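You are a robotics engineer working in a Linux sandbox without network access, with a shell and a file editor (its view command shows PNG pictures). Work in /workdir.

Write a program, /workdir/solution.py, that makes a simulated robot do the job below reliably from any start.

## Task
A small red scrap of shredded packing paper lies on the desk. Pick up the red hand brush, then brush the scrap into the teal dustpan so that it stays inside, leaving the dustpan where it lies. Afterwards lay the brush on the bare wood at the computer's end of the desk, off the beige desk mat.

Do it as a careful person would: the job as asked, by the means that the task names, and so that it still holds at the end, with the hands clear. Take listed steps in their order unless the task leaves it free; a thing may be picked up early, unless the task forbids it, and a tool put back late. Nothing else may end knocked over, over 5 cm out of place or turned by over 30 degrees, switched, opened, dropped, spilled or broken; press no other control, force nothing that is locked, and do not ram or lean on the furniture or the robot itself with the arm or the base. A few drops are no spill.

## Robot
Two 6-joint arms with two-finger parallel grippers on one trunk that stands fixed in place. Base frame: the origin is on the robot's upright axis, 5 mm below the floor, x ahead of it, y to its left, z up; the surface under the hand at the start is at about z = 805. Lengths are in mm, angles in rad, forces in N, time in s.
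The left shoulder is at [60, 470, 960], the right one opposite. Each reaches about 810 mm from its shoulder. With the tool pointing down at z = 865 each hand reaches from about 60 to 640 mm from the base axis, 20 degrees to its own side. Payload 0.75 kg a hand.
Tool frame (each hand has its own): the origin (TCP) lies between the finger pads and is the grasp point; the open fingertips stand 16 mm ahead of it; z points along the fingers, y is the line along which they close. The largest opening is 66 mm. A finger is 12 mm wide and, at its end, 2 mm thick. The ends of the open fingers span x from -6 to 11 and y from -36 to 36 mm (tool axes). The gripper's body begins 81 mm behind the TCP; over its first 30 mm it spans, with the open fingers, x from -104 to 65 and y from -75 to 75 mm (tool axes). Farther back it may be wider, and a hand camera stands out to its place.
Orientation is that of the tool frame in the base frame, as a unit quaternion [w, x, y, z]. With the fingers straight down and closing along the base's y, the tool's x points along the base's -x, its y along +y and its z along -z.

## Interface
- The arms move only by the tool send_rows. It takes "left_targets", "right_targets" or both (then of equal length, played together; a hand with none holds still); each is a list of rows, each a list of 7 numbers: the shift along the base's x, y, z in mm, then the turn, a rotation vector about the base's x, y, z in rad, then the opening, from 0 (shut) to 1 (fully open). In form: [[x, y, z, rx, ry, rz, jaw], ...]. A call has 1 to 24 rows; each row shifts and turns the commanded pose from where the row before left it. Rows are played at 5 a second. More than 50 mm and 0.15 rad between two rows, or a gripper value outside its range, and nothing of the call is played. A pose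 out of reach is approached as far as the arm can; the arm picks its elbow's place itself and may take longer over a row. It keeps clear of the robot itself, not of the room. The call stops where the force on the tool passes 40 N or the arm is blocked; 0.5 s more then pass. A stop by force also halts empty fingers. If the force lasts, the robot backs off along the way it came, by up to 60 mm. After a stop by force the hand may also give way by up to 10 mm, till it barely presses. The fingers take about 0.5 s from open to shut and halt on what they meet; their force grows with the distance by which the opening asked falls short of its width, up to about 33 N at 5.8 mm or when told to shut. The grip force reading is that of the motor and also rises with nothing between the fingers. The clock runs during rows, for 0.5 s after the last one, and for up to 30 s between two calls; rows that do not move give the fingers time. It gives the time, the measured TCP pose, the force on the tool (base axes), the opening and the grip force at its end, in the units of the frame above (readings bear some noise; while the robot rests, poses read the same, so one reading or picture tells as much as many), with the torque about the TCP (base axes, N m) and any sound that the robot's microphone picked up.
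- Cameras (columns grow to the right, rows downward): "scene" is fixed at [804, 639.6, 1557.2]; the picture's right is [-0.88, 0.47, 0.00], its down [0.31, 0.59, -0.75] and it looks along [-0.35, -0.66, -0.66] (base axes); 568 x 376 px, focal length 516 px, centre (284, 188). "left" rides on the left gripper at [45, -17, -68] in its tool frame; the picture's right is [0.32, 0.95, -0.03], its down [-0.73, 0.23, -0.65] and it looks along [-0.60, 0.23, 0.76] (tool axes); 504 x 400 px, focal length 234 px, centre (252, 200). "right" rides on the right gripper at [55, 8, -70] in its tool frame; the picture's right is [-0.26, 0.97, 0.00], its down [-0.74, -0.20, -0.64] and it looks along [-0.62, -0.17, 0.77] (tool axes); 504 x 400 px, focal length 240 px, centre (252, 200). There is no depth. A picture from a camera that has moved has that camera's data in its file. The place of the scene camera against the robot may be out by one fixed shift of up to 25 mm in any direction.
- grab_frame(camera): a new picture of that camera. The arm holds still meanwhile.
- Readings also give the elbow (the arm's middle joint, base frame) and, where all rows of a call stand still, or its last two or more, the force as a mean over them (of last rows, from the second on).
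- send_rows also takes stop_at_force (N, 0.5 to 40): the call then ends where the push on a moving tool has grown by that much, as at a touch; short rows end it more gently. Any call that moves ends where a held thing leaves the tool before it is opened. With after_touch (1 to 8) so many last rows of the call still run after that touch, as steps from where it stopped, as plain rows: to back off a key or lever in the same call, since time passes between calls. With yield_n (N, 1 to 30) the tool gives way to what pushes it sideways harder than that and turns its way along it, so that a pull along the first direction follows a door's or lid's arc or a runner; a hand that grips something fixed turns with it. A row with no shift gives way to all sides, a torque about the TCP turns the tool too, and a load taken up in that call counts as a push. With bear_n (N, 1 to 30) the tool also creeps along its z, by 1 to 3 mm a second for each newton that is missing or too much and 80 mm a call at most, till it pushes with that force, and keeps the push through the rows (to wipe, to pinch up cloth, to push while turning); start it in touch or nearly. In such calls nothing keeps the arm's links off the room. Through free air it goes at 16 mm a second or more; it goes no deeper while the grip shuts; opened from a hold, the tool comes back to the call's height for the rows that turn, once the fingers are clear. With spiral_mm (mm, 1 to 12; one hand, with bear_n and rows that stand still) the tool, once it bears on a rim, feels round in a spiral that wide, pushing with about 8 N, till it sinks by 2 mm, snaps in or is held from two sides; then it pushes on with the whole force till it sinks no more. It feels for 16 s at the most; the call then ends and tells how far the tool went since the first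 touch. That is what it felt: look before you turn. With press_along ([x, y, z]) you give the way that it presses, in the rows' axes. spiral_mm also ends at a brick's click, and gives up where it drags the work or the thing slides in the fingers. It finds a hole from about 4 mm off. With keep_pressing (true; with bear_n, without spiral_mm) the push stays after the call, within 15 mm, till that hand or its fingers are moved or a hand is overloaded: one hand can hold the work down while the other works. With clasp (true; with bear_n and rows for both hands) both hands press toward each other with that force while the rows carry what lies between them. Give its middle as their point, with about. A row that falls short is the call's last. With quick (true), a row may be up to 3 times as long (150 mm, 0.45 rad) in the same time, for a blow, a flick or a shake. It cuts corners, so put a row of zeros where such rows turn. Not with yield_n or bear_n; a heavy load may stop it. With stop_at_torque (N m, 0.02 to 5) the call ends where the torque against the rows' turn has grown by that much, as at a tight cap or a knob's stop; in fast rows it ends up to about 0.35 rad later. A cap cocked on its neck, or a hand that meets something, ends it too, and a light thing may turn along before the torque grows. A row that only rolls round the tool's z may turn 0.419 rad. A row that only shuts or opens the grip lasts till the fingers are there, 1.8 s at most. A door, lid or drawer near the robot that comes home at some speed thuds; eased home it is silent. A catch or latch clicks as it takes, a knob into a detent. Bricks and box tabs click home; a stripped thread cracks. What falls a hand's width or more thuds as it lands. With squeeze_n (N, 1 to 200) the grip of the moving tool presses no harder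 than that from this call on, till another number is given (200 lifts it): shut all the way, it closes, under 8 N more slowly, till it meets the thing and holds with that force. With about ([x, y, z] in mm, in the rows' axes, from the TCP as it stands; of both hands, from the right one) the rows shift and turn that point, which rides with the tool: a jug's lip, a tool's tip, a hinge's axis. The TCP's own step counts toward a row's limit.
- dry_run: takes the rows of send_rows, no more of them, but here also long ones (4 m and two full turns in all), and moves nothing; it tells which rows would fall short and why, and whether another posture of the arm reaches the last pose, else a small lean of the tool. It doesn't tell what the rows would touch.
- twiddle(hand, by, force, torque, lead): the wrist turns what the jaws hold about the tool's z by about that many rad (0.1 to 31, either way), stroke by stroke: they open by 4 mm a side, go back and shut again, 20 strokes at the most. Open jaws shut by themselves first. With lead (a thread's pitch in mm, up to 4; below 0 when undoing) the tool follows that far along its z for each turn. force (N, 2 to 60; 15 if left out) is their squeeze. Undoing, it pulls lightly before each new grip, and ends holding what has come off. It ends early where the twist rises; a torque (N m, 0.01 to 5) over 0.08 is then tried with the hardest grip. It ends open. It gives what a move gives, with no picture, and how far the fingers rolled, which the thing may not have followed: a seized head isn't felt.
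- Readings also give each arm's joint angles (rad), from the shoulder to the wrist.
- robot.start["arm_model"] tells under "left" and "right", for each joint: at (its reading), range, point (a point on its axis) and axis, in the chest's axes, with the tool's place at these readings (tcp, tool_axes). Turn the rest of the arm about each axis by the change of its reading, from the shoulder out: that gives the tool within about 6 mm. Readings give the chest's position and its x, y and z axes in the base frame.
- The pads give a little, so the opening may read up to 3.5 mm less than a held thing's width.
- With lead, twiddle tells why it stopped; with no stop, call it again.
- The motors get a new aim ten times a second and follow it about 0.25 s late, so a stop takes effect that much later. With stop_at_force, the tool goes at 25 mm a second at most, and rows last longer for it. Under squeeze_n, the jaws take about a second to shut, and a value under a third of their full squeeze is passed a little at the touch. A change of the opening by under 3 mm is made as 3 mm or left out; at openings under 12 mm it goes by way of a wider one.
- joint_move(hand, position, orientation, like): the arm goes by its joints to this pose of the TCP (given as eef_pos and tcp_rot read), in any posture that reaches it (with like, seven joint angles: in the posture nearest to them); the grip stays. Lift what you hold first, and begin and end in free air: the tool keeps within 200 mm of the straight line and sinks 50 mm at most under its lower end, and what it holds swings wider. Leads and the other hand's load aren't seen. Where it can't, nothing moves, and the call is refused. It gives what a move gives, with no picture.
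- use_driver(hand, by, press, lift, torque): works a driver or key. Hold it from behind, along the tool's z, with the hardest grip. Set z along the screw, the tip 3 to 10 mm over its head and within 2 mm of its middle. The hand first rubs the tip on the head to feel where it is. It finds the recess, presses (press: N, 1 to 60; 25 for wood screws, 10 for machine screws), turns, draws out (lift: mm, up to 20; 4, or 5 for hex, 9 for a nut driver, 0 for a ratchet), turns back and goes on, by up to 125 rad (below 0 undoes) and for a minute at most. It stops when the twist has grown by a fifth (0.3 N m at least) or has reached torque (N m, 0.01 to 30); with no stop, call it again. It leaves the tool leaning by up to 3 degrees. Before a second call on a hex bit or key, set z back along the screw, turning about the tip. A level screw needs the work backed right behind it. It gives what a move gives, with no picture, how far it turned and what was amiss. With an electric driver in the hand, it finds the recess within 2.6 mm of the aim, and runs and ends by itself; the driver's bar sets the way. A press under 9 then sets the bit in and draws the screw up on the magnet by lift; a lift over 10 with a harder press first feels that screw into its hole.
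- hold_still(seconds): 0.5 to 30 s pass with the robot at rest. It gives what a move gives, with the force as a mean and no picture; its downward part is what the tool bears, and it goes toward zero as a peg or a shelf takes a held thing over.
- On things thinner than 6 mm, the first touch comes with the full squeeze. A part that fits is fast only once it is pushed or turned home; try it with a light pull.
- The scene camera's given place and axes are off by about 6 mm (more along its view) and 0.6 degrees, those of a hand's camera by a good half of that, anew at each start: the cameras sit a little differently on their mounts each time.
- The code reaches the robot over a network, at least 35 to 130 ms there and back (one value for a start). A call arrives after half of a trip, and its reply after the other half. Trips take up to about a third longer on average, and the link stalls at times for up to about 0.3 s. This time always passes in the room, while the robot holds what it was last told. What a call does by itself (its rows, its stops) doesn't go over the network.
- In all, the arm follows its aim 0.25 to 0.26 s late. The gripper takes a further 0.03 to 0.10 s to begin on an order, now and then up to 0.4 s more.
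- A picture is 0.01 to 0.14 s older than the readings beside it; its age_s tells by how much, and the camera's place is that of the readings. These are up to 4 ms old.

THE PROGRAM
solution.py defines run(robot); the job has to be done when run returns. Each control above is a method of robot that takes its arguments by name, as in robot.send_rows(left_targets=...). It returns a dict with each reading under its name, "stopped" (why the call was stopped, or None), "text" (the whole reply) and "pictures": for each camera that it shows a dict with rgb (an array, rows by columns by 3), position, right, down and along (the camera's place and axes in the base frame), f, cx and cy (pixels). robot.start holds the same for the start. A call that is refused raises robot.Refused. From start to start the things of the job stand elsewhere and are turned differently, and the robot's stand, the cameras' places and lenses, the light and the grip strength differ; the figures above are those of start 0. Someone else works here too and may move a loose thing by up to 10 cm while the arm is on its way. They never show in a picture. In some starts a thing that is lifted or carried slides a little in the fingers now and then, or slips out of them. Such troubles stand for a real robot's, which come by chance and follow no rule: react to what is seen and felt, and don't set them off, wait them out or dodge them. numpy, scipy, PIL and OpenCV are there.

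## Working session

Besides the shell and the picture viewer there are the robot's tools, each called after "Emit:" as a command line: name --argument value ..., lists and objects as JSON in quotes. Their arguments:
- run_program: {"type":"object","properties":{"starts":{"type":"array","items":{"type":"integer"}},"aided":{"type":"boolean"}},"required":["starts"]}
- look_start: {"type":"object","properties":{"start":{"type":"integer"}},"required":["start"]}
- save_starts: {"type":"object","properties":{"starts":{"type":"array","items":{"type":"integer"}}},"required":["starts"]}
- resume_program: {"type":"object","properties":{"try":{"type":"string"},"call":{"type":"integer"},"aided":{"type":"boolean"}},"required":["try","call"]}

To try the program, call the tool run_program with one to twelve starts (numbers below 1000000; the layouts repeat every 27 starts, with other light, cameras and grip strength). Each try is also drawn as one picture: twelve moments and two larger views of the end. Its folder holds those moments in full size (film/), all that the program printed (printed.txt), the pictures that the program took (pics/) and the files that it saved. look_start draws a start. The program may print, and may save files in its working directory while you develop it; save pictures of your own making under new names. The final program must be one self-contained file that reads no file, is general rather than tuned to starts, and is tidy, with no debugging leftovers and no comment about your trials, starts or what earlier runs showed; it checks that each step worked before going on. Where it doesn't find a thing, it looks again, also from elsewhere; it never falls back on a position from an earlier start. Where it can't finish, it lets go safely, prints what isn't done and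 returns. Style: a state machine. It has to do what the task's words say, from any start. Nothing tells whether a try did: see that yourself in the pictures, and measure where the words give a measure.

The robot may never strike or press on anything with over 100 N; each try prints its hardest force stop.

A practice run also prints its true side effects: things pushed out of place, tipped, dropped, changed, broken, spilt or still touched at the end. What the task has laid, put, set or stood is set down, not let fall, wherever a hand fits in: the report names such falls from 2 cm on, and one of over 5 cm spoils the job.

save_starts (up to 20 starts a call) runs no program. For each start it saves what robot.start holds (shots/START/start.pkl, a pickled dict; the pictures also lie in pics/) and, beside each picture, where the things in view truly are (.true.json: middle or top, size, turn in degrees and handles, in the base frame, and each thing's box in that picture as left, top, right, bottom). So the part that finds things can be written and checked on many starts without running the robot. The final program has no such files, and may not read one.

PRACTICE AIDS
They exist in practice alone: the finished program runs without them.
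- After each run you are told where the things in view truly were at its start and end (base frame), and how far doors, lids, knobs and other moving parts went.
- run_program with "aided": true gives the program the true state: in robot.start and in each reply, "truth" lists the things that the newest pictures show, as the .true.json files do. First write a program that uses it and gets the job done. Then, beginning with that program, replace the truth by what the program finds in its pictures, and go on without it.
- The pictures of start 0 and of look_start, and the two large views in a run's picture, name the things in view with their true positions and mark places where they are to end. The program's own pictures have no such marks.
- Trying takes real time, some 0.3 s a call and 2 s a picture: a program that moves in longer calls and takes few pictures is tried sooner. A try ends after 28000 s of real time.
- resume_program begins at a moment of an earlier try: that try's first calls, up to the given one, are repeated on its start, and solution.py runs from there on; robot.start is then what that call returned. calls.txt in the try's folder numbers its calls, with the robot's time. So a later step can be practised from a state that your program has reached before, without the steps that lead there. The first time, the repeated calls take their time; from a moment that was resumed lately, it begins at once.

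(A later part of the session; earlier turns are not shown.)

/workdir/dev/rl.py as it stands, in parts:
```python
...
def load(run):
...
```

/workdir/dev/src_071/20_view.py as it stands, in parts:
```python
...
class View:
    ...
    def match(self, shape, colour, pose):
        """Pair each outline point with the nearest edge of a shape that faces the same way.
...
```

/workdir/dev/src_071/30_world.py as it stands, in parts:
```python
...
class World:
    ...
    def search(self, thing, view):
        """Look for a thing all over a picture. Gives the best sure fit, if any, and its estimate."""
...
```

```bash
cd /workdir/dev && cat > e70.py <<'EOF'
import glob,re,pickle,numpy as np
rows=[]
for f in sorted(glob.glob('/workdir/runs/0[4-7]*/spy.txt')):
    run=f.split('/')[-2];T=None;pl=None;did=False
    try:
        L=pickle.load(open(f.replace('spy.txt','snap.pkl'),'rb'));st=L[list(L)[-1]]['world']['state'];yaw=st[33]
    except Exception: continue
    for l in open(f):
        m=re.search(r'-> (S\[(-?\d+) (-?\d+)\]|S\?).*TRUE S\[(-?\d+) (-?\d+) a(\d+)',l)
        if m:
            t=[int(m[4]),int(m[5]),int(m[6])]
            if m[2] and abs(int(m[2])-t[0])+abs(int(m[3])-t[1])>30: t=[int(m[2]),int(m[3]),-1]
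            if pl and did and -45<T[0]<8 and abs(T[1])<112 and pl[4]>30:
                sk=abs((pl[1]-yaw+180)%360-180)-90
                rows.append((round(sk),pl[2],run[:3]+'.'+run[9:],pl[0],pl[3],T,t))
            T=t;pl=None;did=False
        m=re.search(r'plan [\d.]+ [\d.]+s \| phi(-?\d+)\S* h(-?\d+) p(\d+)-(\d+) r\d+ ->\[(-?\d+) (-?\d+)',l)
        if m and T: pl=list(map(int,m.groups()))
        if re.match('PUSH_IN|SWEEP|EASE',l): did=True
for r in sorted(rows):
    if r[0]>=8: print('th%d p%d %s phi%d pe%d'%r[:5],*r[5],'>',*r[6][:2],'ok' if r[6][0]>25 else 'XX')
for lo,hi in((0,3),(3,5),(5,8),(8,20)):
    x=[r[6][0]>25 for r in rows if -50<r[0]<8 and lo<=r[1]<hi];print('pitch',lo,hi,sum(x),len(x))
EOF
python e70.py
```

```text
th8 p2 056.381 phi-88 pe14 -31 -42 116 > -4 -33 XX
th11 p2 056.394 phi-88 pe14 -30 -9 19 > 52 13 ok
th11 p2 071.673 phi-88 pe9 -21 -79 34 > -27 -56 XX
th12 p14 070.610 phi-88 pe14 4 -12 51 > 95 20 ok
th13 p4 054.370 phi-88 pe4 -14 -3 -1 > -3 6 XX
th14 p2 056.381 phi-100 pe2 -15 0 61 > -23 30 XX
th14 p2 056.381 phi-100 pe14 -6 50 110 > 3 54 XX
th14 p6 056.402 phi-88 pe6 6 37 123 > 123 68 ok
th15 p2 056.381 phi-100 pe9 -23 30 168 > 15 69 XX
th15 p2 056.381 phi-100 pe14 -9 45 120 > -6 50 XX
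th15 p2 056.397 phi-88 pe2 -3 30 -1 > 133 78 ok
th16 p2 056.397 phi-100 pe2 -36 7 -1 > -3 30 XX
th16 p4 059.407 phi-100 pe4 -12 9 141 > 28 33 ok
th16 p4 059.421 phi-88 pe4 -25 -16 17 > 109 58 ok
th17 p4 060.407 phi-100 pe4 -5 8 90 > 130 43 ok
th18 p2 071.673 phi-88 pe14 -27 -56 12 > -26 -56 XX
th18 p4 059.424 phi-100 pe4 -35 5 -1 > 178 53 ok
th19 p2 054.367 phi-88 pe9 -36 -14 20 > 20 34 XX
th19 p2 061.457 phi-88 pe14 -41 -38 -1 > 12 11 XX
th20 p2 071.673 phi-100 pe14 -23 -2 -1 > -13 -65 XX
th21 p4 060.407 phi-100 pe4 -15 0 141 > -5 8 XX
th22 p2 054.353 phi-100 pe2 -11 18 147 > 185 91 ok
th22 p2 061.462 phi-88 pe14 -18 -99 37 > -31 -95 XX
th22 p4 054.370 phi-100 pe4 -13 -4 -1 > -14 -3 XX
th22 p14 061.435 phi-77 pe14 -32 -50 121 > -45 -49 XX
th23 p2 061.462 phi-88 pe14 -28 -106 30 > -35 -86 XX
th24 p2 054.370 phi-112 pe2 -25 20 -1 > 133 38 ok
th28 p4 059.418 phi-88 pe4 -12 -13 132 > 161 108 ok
th31 p2 059.418 phi-88 pe14 -37 -76 30 > -30 -43 XX
th31 p2 061.482 phi-88 pe14 -13 -58 29 > 52 -4 ok
th33 p2 056.403 phi-88 pe14 -26 -66 26 > -31 -40 XX
th33 p14 054.374 phi-88 pe14 1 -45 134 > 89 6 ok
th34 p2 060.418 phi-88 pe14 -30 -93 29 > 9 -30 XX
th36 p2 054.364 phi-88 pe14 -12 -103 95 > 36 -59 ok
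th46 p2 054.374 phi-112 pe14 -42 -99 93 > 1 -45 XX
th53 p14 071.664 phi-88 pe14 7 -47 108 > 69 52 ok
th63 p22 071.651 phi193 pe22 -12 -43 122 > -12 -47 XX
th64 p22 071.678 phi193 pe22 -13 -66 126 > -11 -66 XX
th65 p30 070.610 phi180 pe30 5 -13 49 > 4 -12 XX
th67 p30 071.664 phi193 pe30 7 -47 108 > 7 -47 XX
th69 p30 071.678 phi193 pe30 -8 -68 124 > -9 -69 XX
th70 p22 070.597 phi180 pe22 -13 -82 90 > -13 -82 XX
th72 p22 071.678 phi193 pe22 -11 -65 124 > -12 -66 XX
th72 p30 070.597 phi193 pe30 -18 -70 108 > -17 -70 XX
th75 p30 071.678 phi180 pe30 -4 -70 110 > -6 -73 XX
th86 p30 070.644 phi180 pe30 1 -38 97 > -4 -37 XX
th87 p30 070.617 phi180 pe30 -4 -22 92 > -6 -26 XX
pitch 0 3 1 4
pitch 3 5 8 8
pitch 5 8 0 0
pitch 8 20 0 0
```

```bash
cd /workdir && wc -l src/*.py && cat src/00_head.py src/10_arm.py
```

```text
   89 src/00_head.py
  114 src/10_arm.py
  160 src/20_view.py
  362 src/30_world.py
  520 src/40_plan.py
  535 src/50_job.py
 1780 total
"""Brush a scrap of paper into a dustpan, then lay the brush on the bare wood.

The left hand works the brush and the right hand carries the camera that watches it.
Held by the end of its handle, the brush hinges between the finger pads, so its front
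bristles stay on the desk under their own weight. Every picture of the dustpan and the
brush also refines the calibration of the arms and cameras. Lengths are in mm; angles
are in rad, except for those of the brush and of the plans, which are in degrees.
"""
import heapq
import itertools
from dataclasses import dataclass

import cv2
import numpy as np
from scipy import ndimage
from scipy.spatial.transform import Rotation


class Trouble(Exception):
    """A step did not work."""


# ---------------------------------------------------------------- geometry

DOWN = np.diag([-1.0, 1.0, -1.0])


def frame(rotation, position):
    out = np.tile(np.eye(4), (*np.shape(rotation)[:-2], 1, 1))
    out[..., :3, :3], out[..., :3, 3] = rotation, position
    return out


def nudge(step):
    """The frame of a shift and a rotation vector."""
    return frame(cv2.Rodrigues(np.array(step[3:], float))[0], step[:3])


def turn_of(rotation):
    return Rotation.from_matrix(rotation).as_rotvec()


def difference(goal, start):
    """The shift and turn, in base axes, that lead from one frame to another."""
    return np.r_[goal[:3, 3] - start[:3, 3], turn_of(goal[:3, :3] @ start[:3, :3].T)]


def advance(start, step):
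    return frame(nudge(step)[:3, :3] @ start[:3, :3], start[:3, 3] + step[:3])


def raised(pose, height):
    return frame(pose[:3, :3], pose[:3, 3] + [0, 0, height])


def apply(pose, points):
    return np.asarray(points) @ np.swapaxes(pose[..., :3, :3], -1, -2) + (pose[:3, 3] if pose.ndim == 2 else pose[:, None, :3, 3])


def spin(degrees, axis, toward):
    """Rotations that turn one axis toward another."""
    out = np.tile(np.eye(3), (*np.shape(degrees), 1, 1))
    cosine, sine = np.cos(np.radians(degrees)), np.sin(np.radians(degrees))
    out[..., axis, axis] = out[..., toward, toward] = cosine
    out[..., toward, axis], out[..., axis, toward] = sine, -sine
    return out


def attitude(heading, pitch=0.0, lean=0.0):
    """Rotations by a heading, then a lean about that heading, then a nose-down pitch."""
    return spin(heading, 0, 1) @ spin(lean, 1, 2) @ spin(pitch, 2, 0)


def direction(degrees):
    return np.stack([np.cos(np.radians(degrees)), np.sin(np.radians(degrees))], -1)


def bearing(vector):
    return np.degrees(np.arctan2(vector[1], vector[0]))


def wrap(degrees):
    return (degrees + 180) % 360 - 180


def length(vectors):
    return np.linalg.norm(vectors, axis=-1)


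# ---------------------------------------------------------------- arms

class Arm:
    """One arm's kinematics and its motion, with an allowance for the joints' friction and give."""

    JOINTS = [0, 1, 3, 4, 5, 6]
    PLAY = np.array([0.003, 0.021, 0.009, 0.006, 0.007, 0.003])
    GIVE = np.array([0, 5, 3, 16, 0, 0]) * 1e-5     # for each mm of lever that the hand's weight has
    WRIST = 200.0   # from the TCP
    SPAN = 606      # from shoulder to wrist, with a straight elbow
    REACH = 578     # a straighter arm reads its friction as a collision

    def __init__(self, robot, hand):
        self.robot, self.hand = robot, hand
        model = robot.start["arm_model"][hand]
        chest = np.array(robot.start["chest position"])
        self.zero = np.array(model["at"])[self.JOINTS]
        self.limits = np.array(model["range"])[self.JOINTS]
        self.points = np.array(model["point"])[self.JOINTS] + chest
        axes = np.array(model["axis"])[self.JOINTS]
        self.axes = axes / length(axes)[:, None]
        tool_axes = Rotation.from_matrix(np.array(model["tool_axes"]).T).as_matrix()
        self.tool = frame(tool_axes, model["tcp"] + chest)
        self.shoulder = self.points[1]
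        self.trend = np.zeros(6)
        self.jaw = 1.0
        self.read(robot.start)
        self.home, self.aim = self.measured, self.joints
        self.command = self.forward(self.joints - self.sag(self.joints))

    def read(self, reply):
        w, x, y, z = reply[self.hand + "_tcp_rot"]
        rotation = Rotation.from_quat([x, y, z, w]).as_matrix()
        self.measured = frame(rotation, reply[self.hand + "_eef_pos"])
        angles = np.array(reply[self.hand + "_joint angles"])[self.JOINTS]
        self.joints = self.inverse(self.measured, angles)[0]
        self.width = reply[self.hand + "_grip_width"]

    def links(self, joints):
        poses = [np.eye(4)]
        for axis, point, angle in zip(self.axes, self.points, joints - self.zero):
            rotation = cv2.Rodrigues(axis * angle)[0]
            poses.append(poses[-1] @ frame(rotation, point - rotation @ point))
        return poses

    def forward(self, joints):
        return self.links(joints)[-1] @ self.tool

    def slope(self, links, point):
        """How a point of the tool shifts and turns with each joint."""
        axes = np.array([link[:3, :3] @ axis for link, axis in zip(links, self.axes)])
        pivots = np.array([apply(link, pivot) for link, pivot in zip(links, self.points)])
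        return np.hstack([np.cross(axes, point - pivots), axes])

    def sag(self, joints):
        links = self.links(joints)
        return -self.GIVE * self.slope(links, apply(links[-1] @ self.tool, [0, 0, -self.WRIST / 2]))[:, 2]

    def inverse(self, goal, joints):
        """The joint angles near the given ones that reach a pose, and the remaining error."""
        weight = np.repeat([1.0, self.WRIST], 3)
        for _ in range(60):
            links = self.links(joints)
            pose = links[-1] @ self.tool
            error = difference(goal, pose) * weight
            if length(error) < 0.01:
                break
            slope = self.slope(links, pose[:3, 3]) * weight
            step = np.linalg.solve(slope @ slope.T + 4 * np.eye(6), slope @ error)
            joints = np.clip(joints + step / max(1, np.abs(step).max() / 0.3), *self.limits.T)
        return joints, length(error)

    def rooms(self, tcp, along):
        """How far tools with these places and z axes are from a stretched arm, a folded arm and a straight wrist."""
        wrist = tcp - self.WRIST * along - self.shoulder
        stretch, level = length(wrist), length(wrist[..., :2])
        forearm = np.arctan2(wrist[..., 2], level) - np.arccos(np.minimum(stretch / self.SPAN, 1))
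        straight = (wrist[..., :2] * along[..., :2]).sum(-1) / level * np.cos(forearm) + along[..., 2] * np.sin(forearm)
        return self.REACH - stretch, (level - 170) / 2, np.degrees(np.arccos(np.clip(straight, -1, 1))) - 14

    def within_reach(self, pose):
        """A pose, drawn toward the shoulder if it would overstretch the arm."""
        wrist = apply(pose, [0, 0, -self.WRIST]) - self.shoulder
        return frame(pose[:3, :3], pose[:3, 3] + wrist * min((self.REACH + 7) / length(wrist) - 1, 0))

    def send(self, rows):
        for first in range(0, len(rows), 24):
            batch = [[*map(float, row), self.jaw] for row in rows[first:first + 24]]
            reply = self.robot.send_rows(**{self.hand + "_targets": batch})
            self.read(reply)
            trouble = reply["stopped"] or next((key for key in reply if "out of reach" in key), None)
            if trouble:
                self.command, self.aim = self.measured, self.joints
                raise Trouble(trouble)

    def follow(self, path):
        """Run through joint angles. Where the joints come to rest tells where the robot holds its commanded pose to be."""
        rows = []
        for joints in path:
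            self.trend = np.clip(self.trend + (joints - self.aim) / 0.001, -1, 1)
            command = self.forward(joints + self.PLAY * self.trend - self.sag(joints))
            step = difference(command, self.command)
            parts = int(max(length(step[:3]) / 49, length(step[3:]) / 0.149)) + 1
            rows += [step / parts] * parts
            self.command, self.aim = command, joints
        self.send(rows)
        miss = np.clip(self.joints - self.aim, -0.04, 0.04)
        self.command = advance(self.command, 0.35 * difference(self.forward(self.aim + miss), self.forward(self.aim)))

    def set_jaw(self, opening):
        self.jaw = float(opening)
        self.send(np.zeros((3, 6)))
```

```bash
cd /workdir && cat src/40_plan.py
```

```text
# ---------------------------------------------------------------- plans

# A stance of the held brush is (x, y, heading, pitch, lean), with x and y those of its tip.
# A style of stroke is (bearing from the heading, pitch and lean, each at its start and at its end;
# how far the scrap is to lie ahead of the tip; run-up; follow-through; risk). The scrap is
# pushed by the side of the bristles, pushed by their front, or drawn along under them.
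STYLES = np.array(
    [(side * first, side * last, low, high, -side * lean, -side * (33 - lean / 2), ahead - 0.35 * max(88 - first, 0),
      22 if high == low else 17, 0.9 * high - 16, risk + pitch_risk + max(88 - first, 0) * high / 80 + (lean - 22) / 12)
     for side in (1, -1)
     for first, last, risk in ((66, 66, 0.8), (77, 77, 0), (88, 88, 0), (100, 100, 0), (112, 112, 0.5), (112, 88, 0.3),
                               (124, 100, 1.0))
     for low, high, ahead, pitch_risk in ((2.5, 2.5, -20, 0.2), (4, 4, -27, 0), (6.5, 6.5, -20, 0.1), (10, 10, -16, 0.4),
                                          (14, 14, -13, 1.0), (17, 17, -11, 2.5), (2.5, 9, -20, 0.5), (2.5, 14, -18, 1.0))
     for lean in ((22, 32) if side < 0 and low < 5 else (22,))
     if first > 80 or high == low and (first > 70 or high < 5)]
    + [(angle, angle, pitch, pitch, 0, 0, 0, 16, -6, risk + pitch_risk)
       for angle, risk in ((-22, 1.6), (-15, 0.8), (-8, 0.6), (0, 0.5), (8, 0.6), (15, 0.8), (22, 1.6))
       for pitch, pitch_risk in ((12, 0), (18, 0.5))]
    + [(angle, angle, pitch, pitch, 0, 0, -12, 30, 0, pitch / 24 + abs(angle - 180) / 25)
       for angle in (155, 167, 180, 193, 205) for pitch in (22, 30)])

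BRISTLES = np.array([(x, y, 0) for x in (0, -8, -16, -24, -33, -43, -54, -66, -79, -93, -107, -121, -135, -150)
                     for y in (-13, 13)] + [(0, -4, 0), (0, 4, 0)], float)
STOCK = np.array([(x, side * y, z) for x, y, z in ((2, 13, 45), (2, 13, 60), (-20, 16, 45), (-45, 17, 45), (-75, 17, 45))
                  for side in (-1, 1)], float)
SPINE = np.array([(x, 0, z) for x in range(0, -280, -15) for z in (15, 50)], float)
GRIPPER = np.array([(x, side * y, z) for x, y, z in ((65, 55, -81), (-104, 75, -111)) for side in (-1, 1)], float)
FINGERS = np.array([(x, side * y, z) for x, y, z in ((2, 34, 16), (0, 50, -30), (72, 32, -57)) for side in (-1, 1)], float)
BULK = np.array([(0, 0, -20, 45), (0, 0, -110, 85), (-115, 0, -115, 60), (0, 0, -200, 60)], float)   # balls round a hand
TILTS = np.arange(-10, 71, 10.0)

# The places, in the dustpan's frame, from one to another of which the scrap is swept.
STATIONS = np.array([(depth, side * across) for depth in (-75, -48, -32, -22, -15, 38, 60, 84, 98, 115, 180, 255, 300, 380)
                     for across in (8, 24, 45, 66, 84, 100, 146, 160, 178) for side in (-1, 1)], float)


def hazard(room):
    """What little room costs, counted in strokes."""
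    return 4 * np.exp(-np.maximum(room, -8) / 4) + np.maximum(-8 - room, 0)


def between(start, end, step):
    """Points from one to another, at most a step apart in each coordinate."""
    return np.linspace(start, end, int(np.max(np.abs(np.subtract(end, start)) / step)) + 2)


def course_of(start, end, count):
    """The stances of strokes. The pitch changes late, when the scrap is over the lip."""
    shares = np.linspace(np.zeros_like(start), 1, count)
    return start + (end - start) * shares ** [1, 1, 1, 1.5, 1]


def best_stance(places, angles, cost):
    place, angle = np.unravel_index(cost.argmin(), cost.shape)
    return np.r_[places[place, 0], angles[angle]]


def aimed(rotation, mount, spot, height, column=0.0, row=-0.35):
    """Tool poses at a height over a spot that put it at a place in the picture, given in focal lengths."""
    sight = np.stack(np.broadcast_arrays(column, row, 1.0), -1) @ mount[:3, :3].T
    lens, ray = rotation @ mount[:3, 3], (rotation @ sight[..., None])[..., 0]
    return frame(rotation, spot + ray * ((height + lens[..., 2]) / np.minimum(ray[..., 2], -0.1))[..., None] - lens)


def pushed_lie(lie, heading, sideways, distance):
    """The scrap's bearing after a push. It turns to lie along the bristles, unless their side clamps it end on."""
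    push = heading + 90 * sideways
    off = wrap(2 * (lie - push)) / 2
    turned = 2 * np.degrees(np.arctan(np.clip(np.tan(np.radians(off / 2)) * np.exp(distance / 17), -1, 1)))
    return push + np.where(sideways & (np.abs(off) < 35), off, turned)


@dataclass
class Stroke:
    """One stroke, or many in arrays."""

    scrap: np.ndarray
    target: np.ndarray
    start: np.ndarray
    end: np.ndarray
    slant: float    # of its way from the heading
    lie: float      # the bearing in which it leaves the scrap
    risk: float
    lead_in = ()    # the stances that bring the scrap along the lip to the start
    lead_out = ()   # and those that then raise the brush off the wall

    def __getitem__(self, index):
        return Stroke(*(field[index] for field in vars(self).values()))


class Planner:
    """Finds strokes that lead the scrap into the dustpan, and ways for the brush between them."""

    FREE_MAT = 105      # farther onto the mat stands the mouse
    DEPTH = 115         # to which the scrap is swept into the dustpan

    def __init__(self, world):
        self.world = world
        self.failures = []
        self.at_least = np.zeros(len(STATIONS))     # the cost from each station on, by earlier searches

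    def placed(self, place, angles, points):
        """Points of the brush at stances, with their heights over the desk."""
        tip = np.concatenate([place, self.world.floor(place)[..., None]], -1)
        return tip[..., None, :] + points @ np.swapaxes(attitude(*np.moveaxis(angles, -1, 0)), -1, -2)

    def hand_risks(self, place, angles):
        """The risk to the hand at stances, for each tilt that it can take about the hinge."""
        world = self.world
        tcp = self.placed(place, angles, world["grip"][None])
        axes = attitude(angles[..., :1], -TILTS, angles[..., 2:]) @ DOWN
        corners = tcp[..., None, :] + GRIPPER @ np.swapaxes(axes, -1, -2)
        low = corners[..., :2, :]
        under = (low[..., 2] - 17, world.plate_room(low) - 35, pan_room(world.in_pan(low), low[..., 2]) - 20,
                 np.maximum(world.mat.room(low) + self.FREE_MAT, low[..., 2] - 50))
        rooms = (*world.arms["left"].rooms(tcp + [0, 0, world.desk], axes[..., 2]), np.min(under, (0, -1)),
                 np.max([world.mat.room(tcp) + self.FREE_MAT - 30, 210 - world.front.room(tcp), tcp[..., 2] - 80], 0),
                 world.plate_room(tcp) - 40, world.back.room(corners).min(-1) - world.OVERHANG)
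        return sum(map(hazard, rooms)) + ((TILTS - 20) / 80) ** 2

    def hand(self, stance):
        """The pose of the left tool that gives the brush a stance."""
        risks = self.hand_risks(stance[:2], stance[2:])
        tilt = np.average(TILTS, weights=np.exp((risks.min() - risks) / 0.05))
        rotation = attitude(*stance[2:]) @ attitude(0, -stance[3] - tilt) @ DOWN
        return raised(frame(rotation, self.placed(stance[:2], stance[2:], self.world["grip"][None])[0]), self.world.desk)

    def risk(self, place, angles, slant=0.0):
        """The risk of stances: to strike something, to leave the desk or to be out of reach.

        Bristles that move at a slant to the brush trail, and so ride a little way up the
        dustpan's walls. If they also move backward, they only do so where the walls are low.
        """
        world = self.world
        body = self.placed(place, angles, np.vstack([BRISTLES, STOCK]))
        depth, across = np.moveaxis(world.in_pan(place), -1, 0)
        # The bristles bend only sideways, so end on they would catch the lip and shove the dustpan.
        lip = np.maximum(np.maximum(np.abs(depth) - 12, np.abs(across) - 130),
                         np.abs(wrap(angles[..., 0] - world["pan"][2])) - 44)
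        bristle, local = np.arange(body.shape[-2]) < len(BRISTLES), world.in_pan(body)
        slant = np.abs(slant)[..., None]
        ride = (bristle & (80 < slant) & (slant < 130)) * np.clip(33 - 0.25 * local[..., 0], 9, 15)
        ride *= (slant < 95) | (local[..., 0] < 80)
        give = 12 * np.sin(np.radians(angles[..., :1])) ** 2 * bristle
        rooms = (pan_room(local, body[..., 2] + 3 + ride).min(-1) - 4, (world.box_room(body) + give).min(-1), lip,
                 world.front.room(place) - 14, world.end.room(place) - 14, world.plate_room(body).min(-1) - 6,
                 np.maximum(world.mat.room(body) + self.FREE_MAT, 2 * (body[..., 2] - 40)).min(-1))
        return sum(map(hazard, rooms)) + self.hand_risks(place, angles).min(-1)

    def heel_room(self, places, angles):
        """How high the rear bristles stay over the dustpan's ramp."""
        bristles = self.placed(places, angles, BRISTLES[10:28:2] * [1, 0, 0])
        return (bristles[..., 2] - pan_floor(self.world.in_pan(bristles))).min(-1)

    def scrap_costs(self, start, ends):
        """What straight ways for the scrap cost, the brush aside."""
        world = self.world
        points, distance = np.linspace(start, ends, 60)[2:], length(ends - start)
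        local = world.in_pan(points)
        rooms = (pan_room(local, 0) - 14, world.front.room(points) - 22, world.end.room(points) - 22,
                 world.mat.room(points) - 15, world.box_room(points) - 4, world.box_room(points, yielding=True) - 18)
        slant = wrap(bearing((ends - start).T) - world["pan"][2])
        entry = crosses_lip(local[0], local[-1]) * ((slant / 60) ** 2 + 3 * world.faces_away * (local[-1, :, 0] > 70))
        cost = 1 + distance / 400 + sum(map(hazard, rooms)).max(0) + entry
        through_wall = (np.diff(pan_floor(local) > 0, axis=0) & (local[1:, :, 0] > 12)).any(0)
        return np.where((distance > 10) & (distance < 300) & ~through_wall, cost, np.inf)

    def candidates(self, scrap, targets):
        """Strokes of all styles to the targets, with their risk of losing the scrap, and the numbers of their targets."""
        course = bearing((targets - scrap.place).T)
        headings = wrap(course[:, None] - STYLES[:, 0])
        number, style = np.nonzero((headings > -115) & (headings < 30))
        first, last, low, high, lean, last_lean, ahead, run_up, through, risk = STYLES[style].T
        heading, way, target = headings[number, style], direction(course[number]), targets[number]
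        distance = length(target - scrap.place)
        lie = pushed_lie(bearing(scrap.half), heading, lean != 0, distance)
        lead = np.where(pan_floor(self.world.in_pan(target)) > 0, -3, 12 * np.abs((direction(lie) * way).sum(1)))
        start, end = (np.c_[scrap.place + way * progress[:, None] - ahead[:, None] * direction(turned), turned, *tilts]
                      for progress, turned, *tilts in ((-run_up - scrap.extent(way), heading, low, lean),
                                                       (distance + through - lead, heading + first - last, high, last_lean)))
        cramped = np.maximum(4 - self.world.box_room(self.placed(start[:, :2], start[:, 2:], STOCK)).min(1), 0) * (heading < -50)
        start[:, :2] += cramped[:, None] * direction(heading - 90)
        drift = np.tan(np.radians(np.maximum(np.abs(wrap(2 * first)) / 2 - 15, 0) * (lean == 0))) * distance
        end_on = (lean == 0) & (scrap.extent(direction(heading + 90)) < 8)
        risk = risk * (0.6 + distance / 250) + (drift / 8) ** 2 + (cramped / 6) ** 2 + 1.5 * end_on
        risk += self.distrust(scrap, start, first)
        return Stroke(np.broadcast_to(scrap.place, target.shape), target, start, end, first, lie, risk), number

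    def distrust(self, scrap, start, slant):
        """The added risk of strokes that are like one which has left the scrap hereabouts."""
        return sum(1.5 * np.exp(-length((start - failure.start)[..., 2:] / [20, 10, 20]) - np.abs(failure.slant - slant) / 40)
                   for place, failure in self.failures if length(place - scrap.place) < 30)

    def lies_badly(self, lie, heading):
        """Whether a scrap that lies so would jam at the lip: before a brush that goes heel first, it has to lead with one end."""
        inward = wrap(heading - self.world["pan"][2])
        angle = np.sign(inward) * (lie - self.world["pan"][2] - 90) % 180
        return (np.abs(inward) > 90) & ((angle < 14) | (angle > 128))

    def ramp_risk(self, scrap, strokes):
        """What the dustpan's ramp adds to the risk of strokes.

        Its lip is a small step, over which the scrap is rolled by a low brush that lies nearly
        along it. End on, the bristles would catch the lip or the top of the ramp. Behind that top
        the scrap drops out of the reach of a brush that goes heel first, and has to be drawn on.
        """
        axis, before = self.world["pan"][2], self.world.in_pan(scrap.place)
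        heading, pitch, lean = strokes.start[:, 2:].T
        lie = pushed_lie(bearing(scrap.half), heading, lean != 0, max(-before[0] - scrap.extent(direction(axis)), 0))
        skew = np.maximum(np.abs(wrap(heading - axis)) - 90, 0)
        at_lip = (0.4 * np.maximum(pitch - 4, 0) + pitch * skew / 70 + np.maximum(skew - 25, 0) ** 2 / 60
                  + 3 * self.lies_badly(lie, heading))
        after = self.world.in_pan(strokes.target)
        inside, drawn = pan_floor(after) > 0, np.abs(strokes.slant) > 140
        end_on = (lean == 0) * inside * np.where(drawn & (skew > 40) & (before[0] > 15), 1.5 * (before[0] < 45), 2.5 + 6 * drawn)
        dropped = (lean != 0) * inside * (skew > 15) * (before[0] < 80) * (after[:, 0] > 70)
        return np.where(crosses_lip(before, after), at_lip + 2 * end_on + dropped, 3 * (strokes.end[:, 3] > pitch) + end_on + 4 * dropped)

    def strokes(self, scrap, targets):
        """The best strokes to the targets. Gives the target's number, whether the scrap will lie badly, and the stroke."""
        strokes, number = self.candidates(scrap, targets)
        heading, _, lean = strokes.start[:, 2:].T
        depth, across = self.world.in_pan(strokes.target).T
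        outcome = 2 * number + (self.lies_badly(strokes.lie, heading) & (depth < 0) & (np.abs(across) < 110))
        places, angles = np.split(course_of(strokes.start, strokes.end, 14), [2], -1)
        strokes.risk += self.ramp_risk(scrap, strokes)
        order = np.lexsort((strokes.risk + self.risk(places[[0, 6, -1]], angles[[0, 6, -1]], strokes.slant).max(0), outcome))
        promising = order[np.arange(len(order)) - np.searchsorted(outcome[order], outcome[order]) < 8]
        strokes, outcome, places, angles = strokes[promising], outcome[promising], places[:, promising], angles[:, promising]
        on_heel = (self.heel_room(places, angles) < -4.5).mean(0)
        strokes.risk += self.risk(places, angles, strokes.slant).max(0) + 4 * on_heel
        for kind in np.unique(outcome):
            yield kind // 2, kind % 2, strokes[np.where(outcome == kind, strokes.risk, np.inf).argmin()]

    def behind_pan(self, places):
< truncated lines 238-307 >
...t(count), total, length(nodes - stroke.target).argmin(), 0, chain + [stroke]))
            outlook = np.where(settled[:, 0] < np.inf, np.inf, ways[node] + to_go)
            useful = np.flatnonzero(outlook < outlook.min() + 7)
            for k, badly, stroke in self.strokes(scrap, nodes[useful]) if len(useful) else ():
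                total = cost + ways[node, useful[k]] + stroke.risk
                heapq.heappush(queue, (total + at_least[useful[k]], next(count), total, useful[k], badly, chain + [stroke]))
        raise Trouble("no stroke leads into the dustpan")

    def straightening(self, start):
        """Upright stances before a stroke in which bent front bristles spring straight: on the heel, or to and fro."""
        upright = np.r_[start[:4], 0]
        drawn_back = upright - np.r_[14 * direction(start[2]), 0, 0, 0]
        for stances in ([np.r_[start[:3], -1, 0]], [drawn_back, upright] * 3, [upright]):
            if self.risk(stances[0][:2], stances[0][2:]) < self.risk(start[:2], start[2:]) + 1.5 and \
                    self.heel_room(stances[0][:2], stances[0][2:]) > -4:
                return stances
        return []

    def legs(self, stroke, shift):
        """The stances of a stroke whose start is shifted, in legs that are short along the lip and where the bristles climb it."""
        if stroke.lead_in:
            return [*np.array([*stroke.lead_in[1:], stroke.start])[:, None], course_of(stroke.start, stroke.end, 4)[1:], stroke.lead_out]
        start = stroke.start + shift
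        stances = course_of(start, stroke.end, len(between(start, stroke.end, 2)))
        local = self.world.in_pan(stances[:, :2] - stroke.end[:2] + stroke.target)
        halts = [(local[5:, 0] < depth).sum() for depth in (9, 20, 33, 50) if crosses_lip(local[0], local[-1]) and depth < local[-1, 0] - 8]
        return [start[None]] + [leg[::-8][::-1] for leg in np.split(stances[5:], halts) if len(leg)]

    def withdrawal(self, stroke):
        """The stances after a stroke that free the scrap and then draw the tip back to let the camera see it."""
        end = stroke.end
        back, heelward = (np.r_[direction(way), 0, 0, 0] for way in (bearing(stroke.start - end), end[2] + 180))
        farthest = max(self.world.in_pan(end)[0] - 68, 8) if self.trapped(end, end + 90 * back) else 60
        options = []
        for distance, retreat, steeper, share in itertools.product(np.minimum((22, 32, 45, 60), farthest), (0, 50 * bool(end[4])),
                                                                   (0, 6, 14), (-1.25, 0, 1)):
            free = np.r_[end[:3], end[3] + steeper, share * end[4]] + distance * back
            stances = np.vstack([np.linspace(end, free, 3)[1], np.linspace(free, free + retreat * heelward, 4)])
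            risks = self.risk(stances[:, :2], stances[:, 2:]) + 3 * self.hooks(stances[:, :2], stances[:, 2:])
            covered = max(80 - distance - retreat - steeper * (abs(stroke.slant) > 140), 0) / 15
            options.append((risks.mean() + risks[-1] + 0.4 * share + steeper / 50 + 12 / distance + covered, stances[[1, -1]]))
        return min(options, key=lambda option: option[0])[1]

    def hooks(self, place, angles):
        """Whether the bristles may hook behind the top of the ramp. Sideways they slide over it, if low or leaning toward the lip."""
        heading, pitch, lean = np.moveaxis(angles, -1, 0)
        depth, across = np.moveaxis(self.world.in_pan(place), -1, 0)
        inward = wrap(heading - self.world["pan"][2])
        slides = np.where(np.abs(inward) < 100, (pitch <= 6) | (-lean * np.sin(np.radians(inward)) > 19), depth < 36)
        return (depth > 0) & (depth < 65) & (np.abs(across) < 122) & ~slides | (self.heel_room(place, angles) < 1)

    def drag_risk(self, place, angles, scrap):
        """The risk of stances on the way from one stroke to the next."""
        world = self.world
        bristles = self.placed(place, angles, BRISTLES)
        scrap_room = np.maximum(length(bristles[..., :2] - scrap.place) - 16, 3 * (bristles[..., 2] - 12)).min(-1)
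        return (3 * self.risk(place, angles) + hazard(scrap_room / 2) + 10 * self.hooks(place, angles) + np.abs(angles[..., 1]) / 200
                + np.maximum(5 - world.mat.room(place), 0) / 20 + np.maximum(80 - world.front.room(place), 0) / 100)

    def trapped(self, start, goal):
        """Whether the brush has to leave a dustpan that faces away, in which its tip would hook behind the ramp."""
        depth, across = self.world.in_pan(np.array([start, goal])).T
        inside = (depth > 36) & (depth < 200) & (np.abs(across) < 122)
        return inside[0] and not inside[1] and self.world.faces_away

    def over_wall(self, scrap):
        """Stances that draw the brush backward over the dustpan's side wall, so steeply that a light pull lifts its tip."""
        def stances(depth, heading):
            brink = self.world.from_pan([depth, -85])
            return np.array([[*brink - way * direction(heading), heading, pitch, 0] for way, pitch in ((0, 50), (98, 50), (104, 14))])

        def cost(choice):
            way = np.linspace(*stances(*choice)[:2], 8)
            return (self.hand_risks(way[0, :2], way[0, 2:]).min() + hazard(length(way[:, :2] - scrap.place).min() - 30)
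                    + choice[0] / 50 + choice[1] / 30)

        return stances(*min(itertools.product((70, 100, 130), range(-85, -34, 5)), key=cost))

    def steadying(self, scrap, stances):
        """The pose of the right tool in which its fingertips stand on the dustpan's floor while the brush moves, after its risk."""
        world, arm, radii = self.world, self.world.arms["right"], BULK[:, 3]
        spots = world.from_pan(list(itertools.product((85, 115, 145, 165), range(-70, 71, 20))))
        turns, tilts = np.meshgrid((-30, 0, 30), np.arange(0, 31, 6.0))
        rotations = attitude(bearing(spots.mean(0) - arm.shoulder[:2]) + turns.ravel(), -tilts.ravel()) @ DOWN
        tools = np.array([frame(axes, np.r_[spot, 5] - 16 * axes[:, 2]) for spot in spots for axes in rotations])
        parts, bulk = apply(tools, FINGERS), apply(tools, BULK[:, :3])
        brush = self.placed(stances[:, :2], stances[:, 2:], SPINE).reshape(-1, 3)
        left = apply(np.array([raised(self.hand(stance), -world.desk) for stance in stances]), BULK[:, :3])
        rooms = (np.min(arm.rooms(tools[:, :3, 3] + [0, 0, world.desk], tools[:, :3, 2]), 0) - 10,
                 length(parts[:, :2, :2] - scrap.place).min(1) - 25, pan_room(world.in_pan(parts), parts[..., 2]).min(1) - 12,
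                 length(parts[:, :, None] - brush).min((1, 2)) - 35, (world.back.room(bulk) - world.OVERHANG - radii).min(1),
                 (world.end.room(bulk) + 60 - radii).min(1),
                 (length(bulk[:, None, :, None] - left[:, None]) - radii - radii[:, None]).min((1, 2, 3)))
        risks = sum(hazard(room) + hazard(room / 4) / 20 for room in rooms)
        return risks.min(), raised(tools[risks.argmin()], world.desk)

    def transfer(self, start, goal, scrap):
        """Stances that drag the brush from one to another, round the scrap and the dustpan's walls."""
        world = self.world
        corners = np.array([start[:2], goal[:2], world.from_pan([0, 0])]) - goal[:2]
        xs, ys = (goal[k] + 10 * np.arange(corners[:, k].min() // 10 - 8, corners[:, k].max() // 10 + 10) for k in (0, 1))
        headings = np.arange(goal[2] % 10 - 120, 30, 10)
        places = np.stack(np.meshgrid(xs, ys, indexing="ij"), -1)
        outward = 28 * np.sign(np.sin(np.radians(world["pan"][2] - start[2])))
        layers = [(max(start[3], 4), start[4]), goal[3:], (5, 0), (14, 0), (26, 0), (14, outward), (26, outward)]
        angles = np.array([[(heading, *layer) for layer in layers] for heading in headings])
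        cost = np.stack([self.drag_risk(places[:, :, None], fan, scrap) for fan in angles], 2)
        node, last = ((*(np.abs(ticks - value).argmin() for ticks, value in zip((xs, ys, headings), stance)), layer)
                      for layer, stance in enumerate((start, goal)))
        steps = 0.25 * length((np.stack(np.indices((3, 3, 3)), -1) - 1) * [1, 1, 1.5])
        switch = 0.8
        to_go = np.full(cost.shape, np.inf)
        to_go[last] = 0
        for _ in range(300):
            stepped = ndimage.grey_erosion(to_go, structure=-steps[..., None], mode="nearest")
            better = cost + np.minimum(stepped, to_go.min(-1, keepdims=True) + switch)
            if not (better < np.minimum(to_go, to_go[node])).any():
                break
            to_go = np.minimum(to_go, better)
        padded, path = np.pad(to_go, 1, constant_values=np.inf)[..., 1:], [start]
        while node != last:
            if len(path) > 300:
                raise Trouble("there is no way for the brush")
            x, y, heading, layer = node
            around = padded[x:x + 3, y:y + 3, heading:heading + 3, layer] + steps
            if around.min() < to_go[x, y, heading].min() + switch:
                node = (*np.add(node[:3], np.unravel_index(around.argmin(), around.shape)) - 1, layer)
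            else:
                node = (x, y, heading, to_go[x, y, heading].argmin())
            path.append(np.r_[places[node[:2]], angles[node[2:]]])
        return [*ndimage.uniform_filter1d(np.array(path), 3, axis=0, mode="nearest")[1:-1], goal]

    def aside(self, stance, suspects, lens):
        """A stance on open wood in which the brush is well out of the lines from a camera to some places."""
        world = self.world
        ticks = np.arange(-240, 241, 20.0)
        places = stance[:2] + np.stack(np.meshgrid(ticks, ticks), -1).reshape(-1, 1, 2)
        angles = np.array([(heading, 0, 0) for heading in np.arange(-100, 21, 10.0)])
        spine = self.placed(places, angles, SPINE[:22:4])[..., None, :2]
        sight = np.linspace(suspects, (suspects + lens[:2]) / 2, 4).reshape(-1, 2)
        rooms = (length(spine - sight).min((-2, -1)) - 40, world.front.room(places) - 80, world.end.room(places) - 80,
                 world.box_room(places) - 80, world.mat.room(places) - 30, pan_room(world.in_pan(places), 0) - 30)
        cost = (3 * self.risk(places, angles) + sum(hazard(room / 3) for room in rooms)
                + length(places - stance[:2]) / 300 + np.abs(angles[:, 0] + 80) / 40)
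        return best_stance(places, angles, cost)

    def resting_place(self):
        """The stance on the bare wood in which the brush is best clear of everything."""
        world = self.world
        ticks = np.arange(-330, 331, 10.0)
        places = world.from_pan([105, 0]) + np.stack(np.meshgrid(ticks, ticks), -1).reshape(-1, 1, 2)
        angles = np.array([(heading, 0, 0) for heading in np.arange(-105, 21, 3.0)])
        body = self.placed(places, angles, np.linspace([0, 0, 0], [-278, 0, 0], 12))
        local = world.in_pan(body)
        ramp = length(local - np.clip(local, [0, -122], [200, 122]))
        rooms = (np.minimum(pan_room(local, 0), ramp) - 24, world.mat.room(body) - 40, world.front.room(body) - 35,
                 world.end.room(body) - 45, world.back.room(body) - 40, world.box_room(body) - 35)
        cost = sum(hazard(room.min(-1) / 2) for room in rooms) + self.hand_risks(places, angles).min(-1)
        return best_stance(places, angles, cost)

    def view_costs(self, tools, spot, mount, stance, left_tools, shunned):
        """What it costs to look at a spot from poses of the right tool.

        The left tool will pass through the given poses and leave the brush in that stance.
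        The camera keeps away from the shunned places.
        """
        world, arm, radii = self.world, self.world.arms["right"], BULK[:, 3]
        cameras, bulk, now = tools @ mount, apply(tools, BULK[:, :3]), apply(world.tool("right", arm.aim), BULK[:, :3])
        lenses = cameras[:, :3, 3]
        brush = self.placed(stance[:2], stance[2:], SPINE) + [0, 0, world.desk]
        left = apply(np.array(left_tools), BULK[:, :3])

        def gap(points, balls):
            return (length(points[..., None, :] - balls) - radii).min(-1)

        wanted = np.vstack([spot, apply(world.pose("pan"), SHAPES["pan"][0][1]), brush[1:20:2]])
        points = apply(np.linalg.inv(cameras), wanted)
        x, y = np.moveaxis(points[..., :2] / np.maximum(points[..., 2:], 10), -1, 0)
        rays = points @ mount[:3, :3].T
        by_fingers = mount[:3, 3] + rays * (9 - mount[0, 3]) / np.minimum(rays[..., :1], -1)
        margin = np.min([0.95 - np.abs(x), 0.75 - np.abs(y),
                         np.maximum(by_fingers[..., 2] - 25, 2 * (24 - np.abs(by_fingers[..., 1]))) / 150], 0)
        rise = np.arange(8, 200, 8.0)
        sight = spot + rise[:, None] * ((lenses - spot) / (lenses - spot)[:, 2:])[:, None]
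        free = np.min([pan_room(world.in_pan(sight), rise).min(1), gap(sight, left[-1]).min(1),
                       length(sight[:, :12, None] - brush).min((1, 2)) - 20], 0)
        on_the_way = (gap(np.linspace(now, bulk, 5), left[0]) - radii).min(2)
        rooms = (np.min(arm.rooms(tools[:, :3, 3], tools[:, :3, 2]), 0) - 12,
                 (world.end.room(bulk) + 45 - radii).min(1), (world.back.room(bulk) - world.OVERHANG - radii).min(1),
                 (bulk[..., 2] - radii).min(1) - world.desk - 125, bulk[:, -1, 0] - arm.shoulder[0] - 40,
                 on_the_way[1:].min(0) - np.minimum(on_the_way[0] - 10, 20),
                 np.min([gap(bulk, balls) - radii for balls in left], (0, 2)) - 20)
        cost = 5 * sum(map(hazard, rooms)) + hazard(np.maximum(free / 2, -2)) + hazard(np.maximum(60 * margin[:, 0], -4))
        cost += 2 * (length(lenses - spot) ** 2 / (lenses - spot)[:, 2] / 400) ** 2 + 3 * (margin[:, 1:] < 0).mean(1)
        way = length(bulk - now).max(1)
        return cost + 0.3 * (way > 1) + way / 400 + sum(4 * np.exp(-length(lenses - place) / 60) for place in shunned)

    def viewpoints(self, place, mount, *around):
        """Poses of the right tool from which its camera sees a place, the best first."""
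        spot, chance = np.r_[place, self.world.desk], np.random.default_rng(0)
        low, high = np.array([(-120, 110), (-50, 50), (-45, 45), (190, 300), (-0.55, 0.55), (-0.6, 0.2)]).T

        def rated(settings):
            tools = aimed(attitude(*settings.T[:3]) @ DOWN, mount, spot, *settings.T[3:])
            return tools, self.view_costs(tools, spot, mount, *around)

        settings = chance.uniform(low, high, (2500, 6))
        settings = settings[rated(settings)[1].argsort()[:20]]
        for spread in (0.12, 0.06, 0.03):
            variants = np.clip(settings + spread * (high - low) * chance.normal(size=(25, 20, 6)), low, high)
            variants[0] = settings
            settings = variants[rated(variants.reshape(-1, 6))[1].reshape(25, 20).argmin(0), range(20)]
        tools = np.concatenate([[self.world.tool("right", self.world.arms["right"].aim)], rated(settings)[0]])
        return tools[self.view_costs(tools, spot, mount, *around).argsort()]
```

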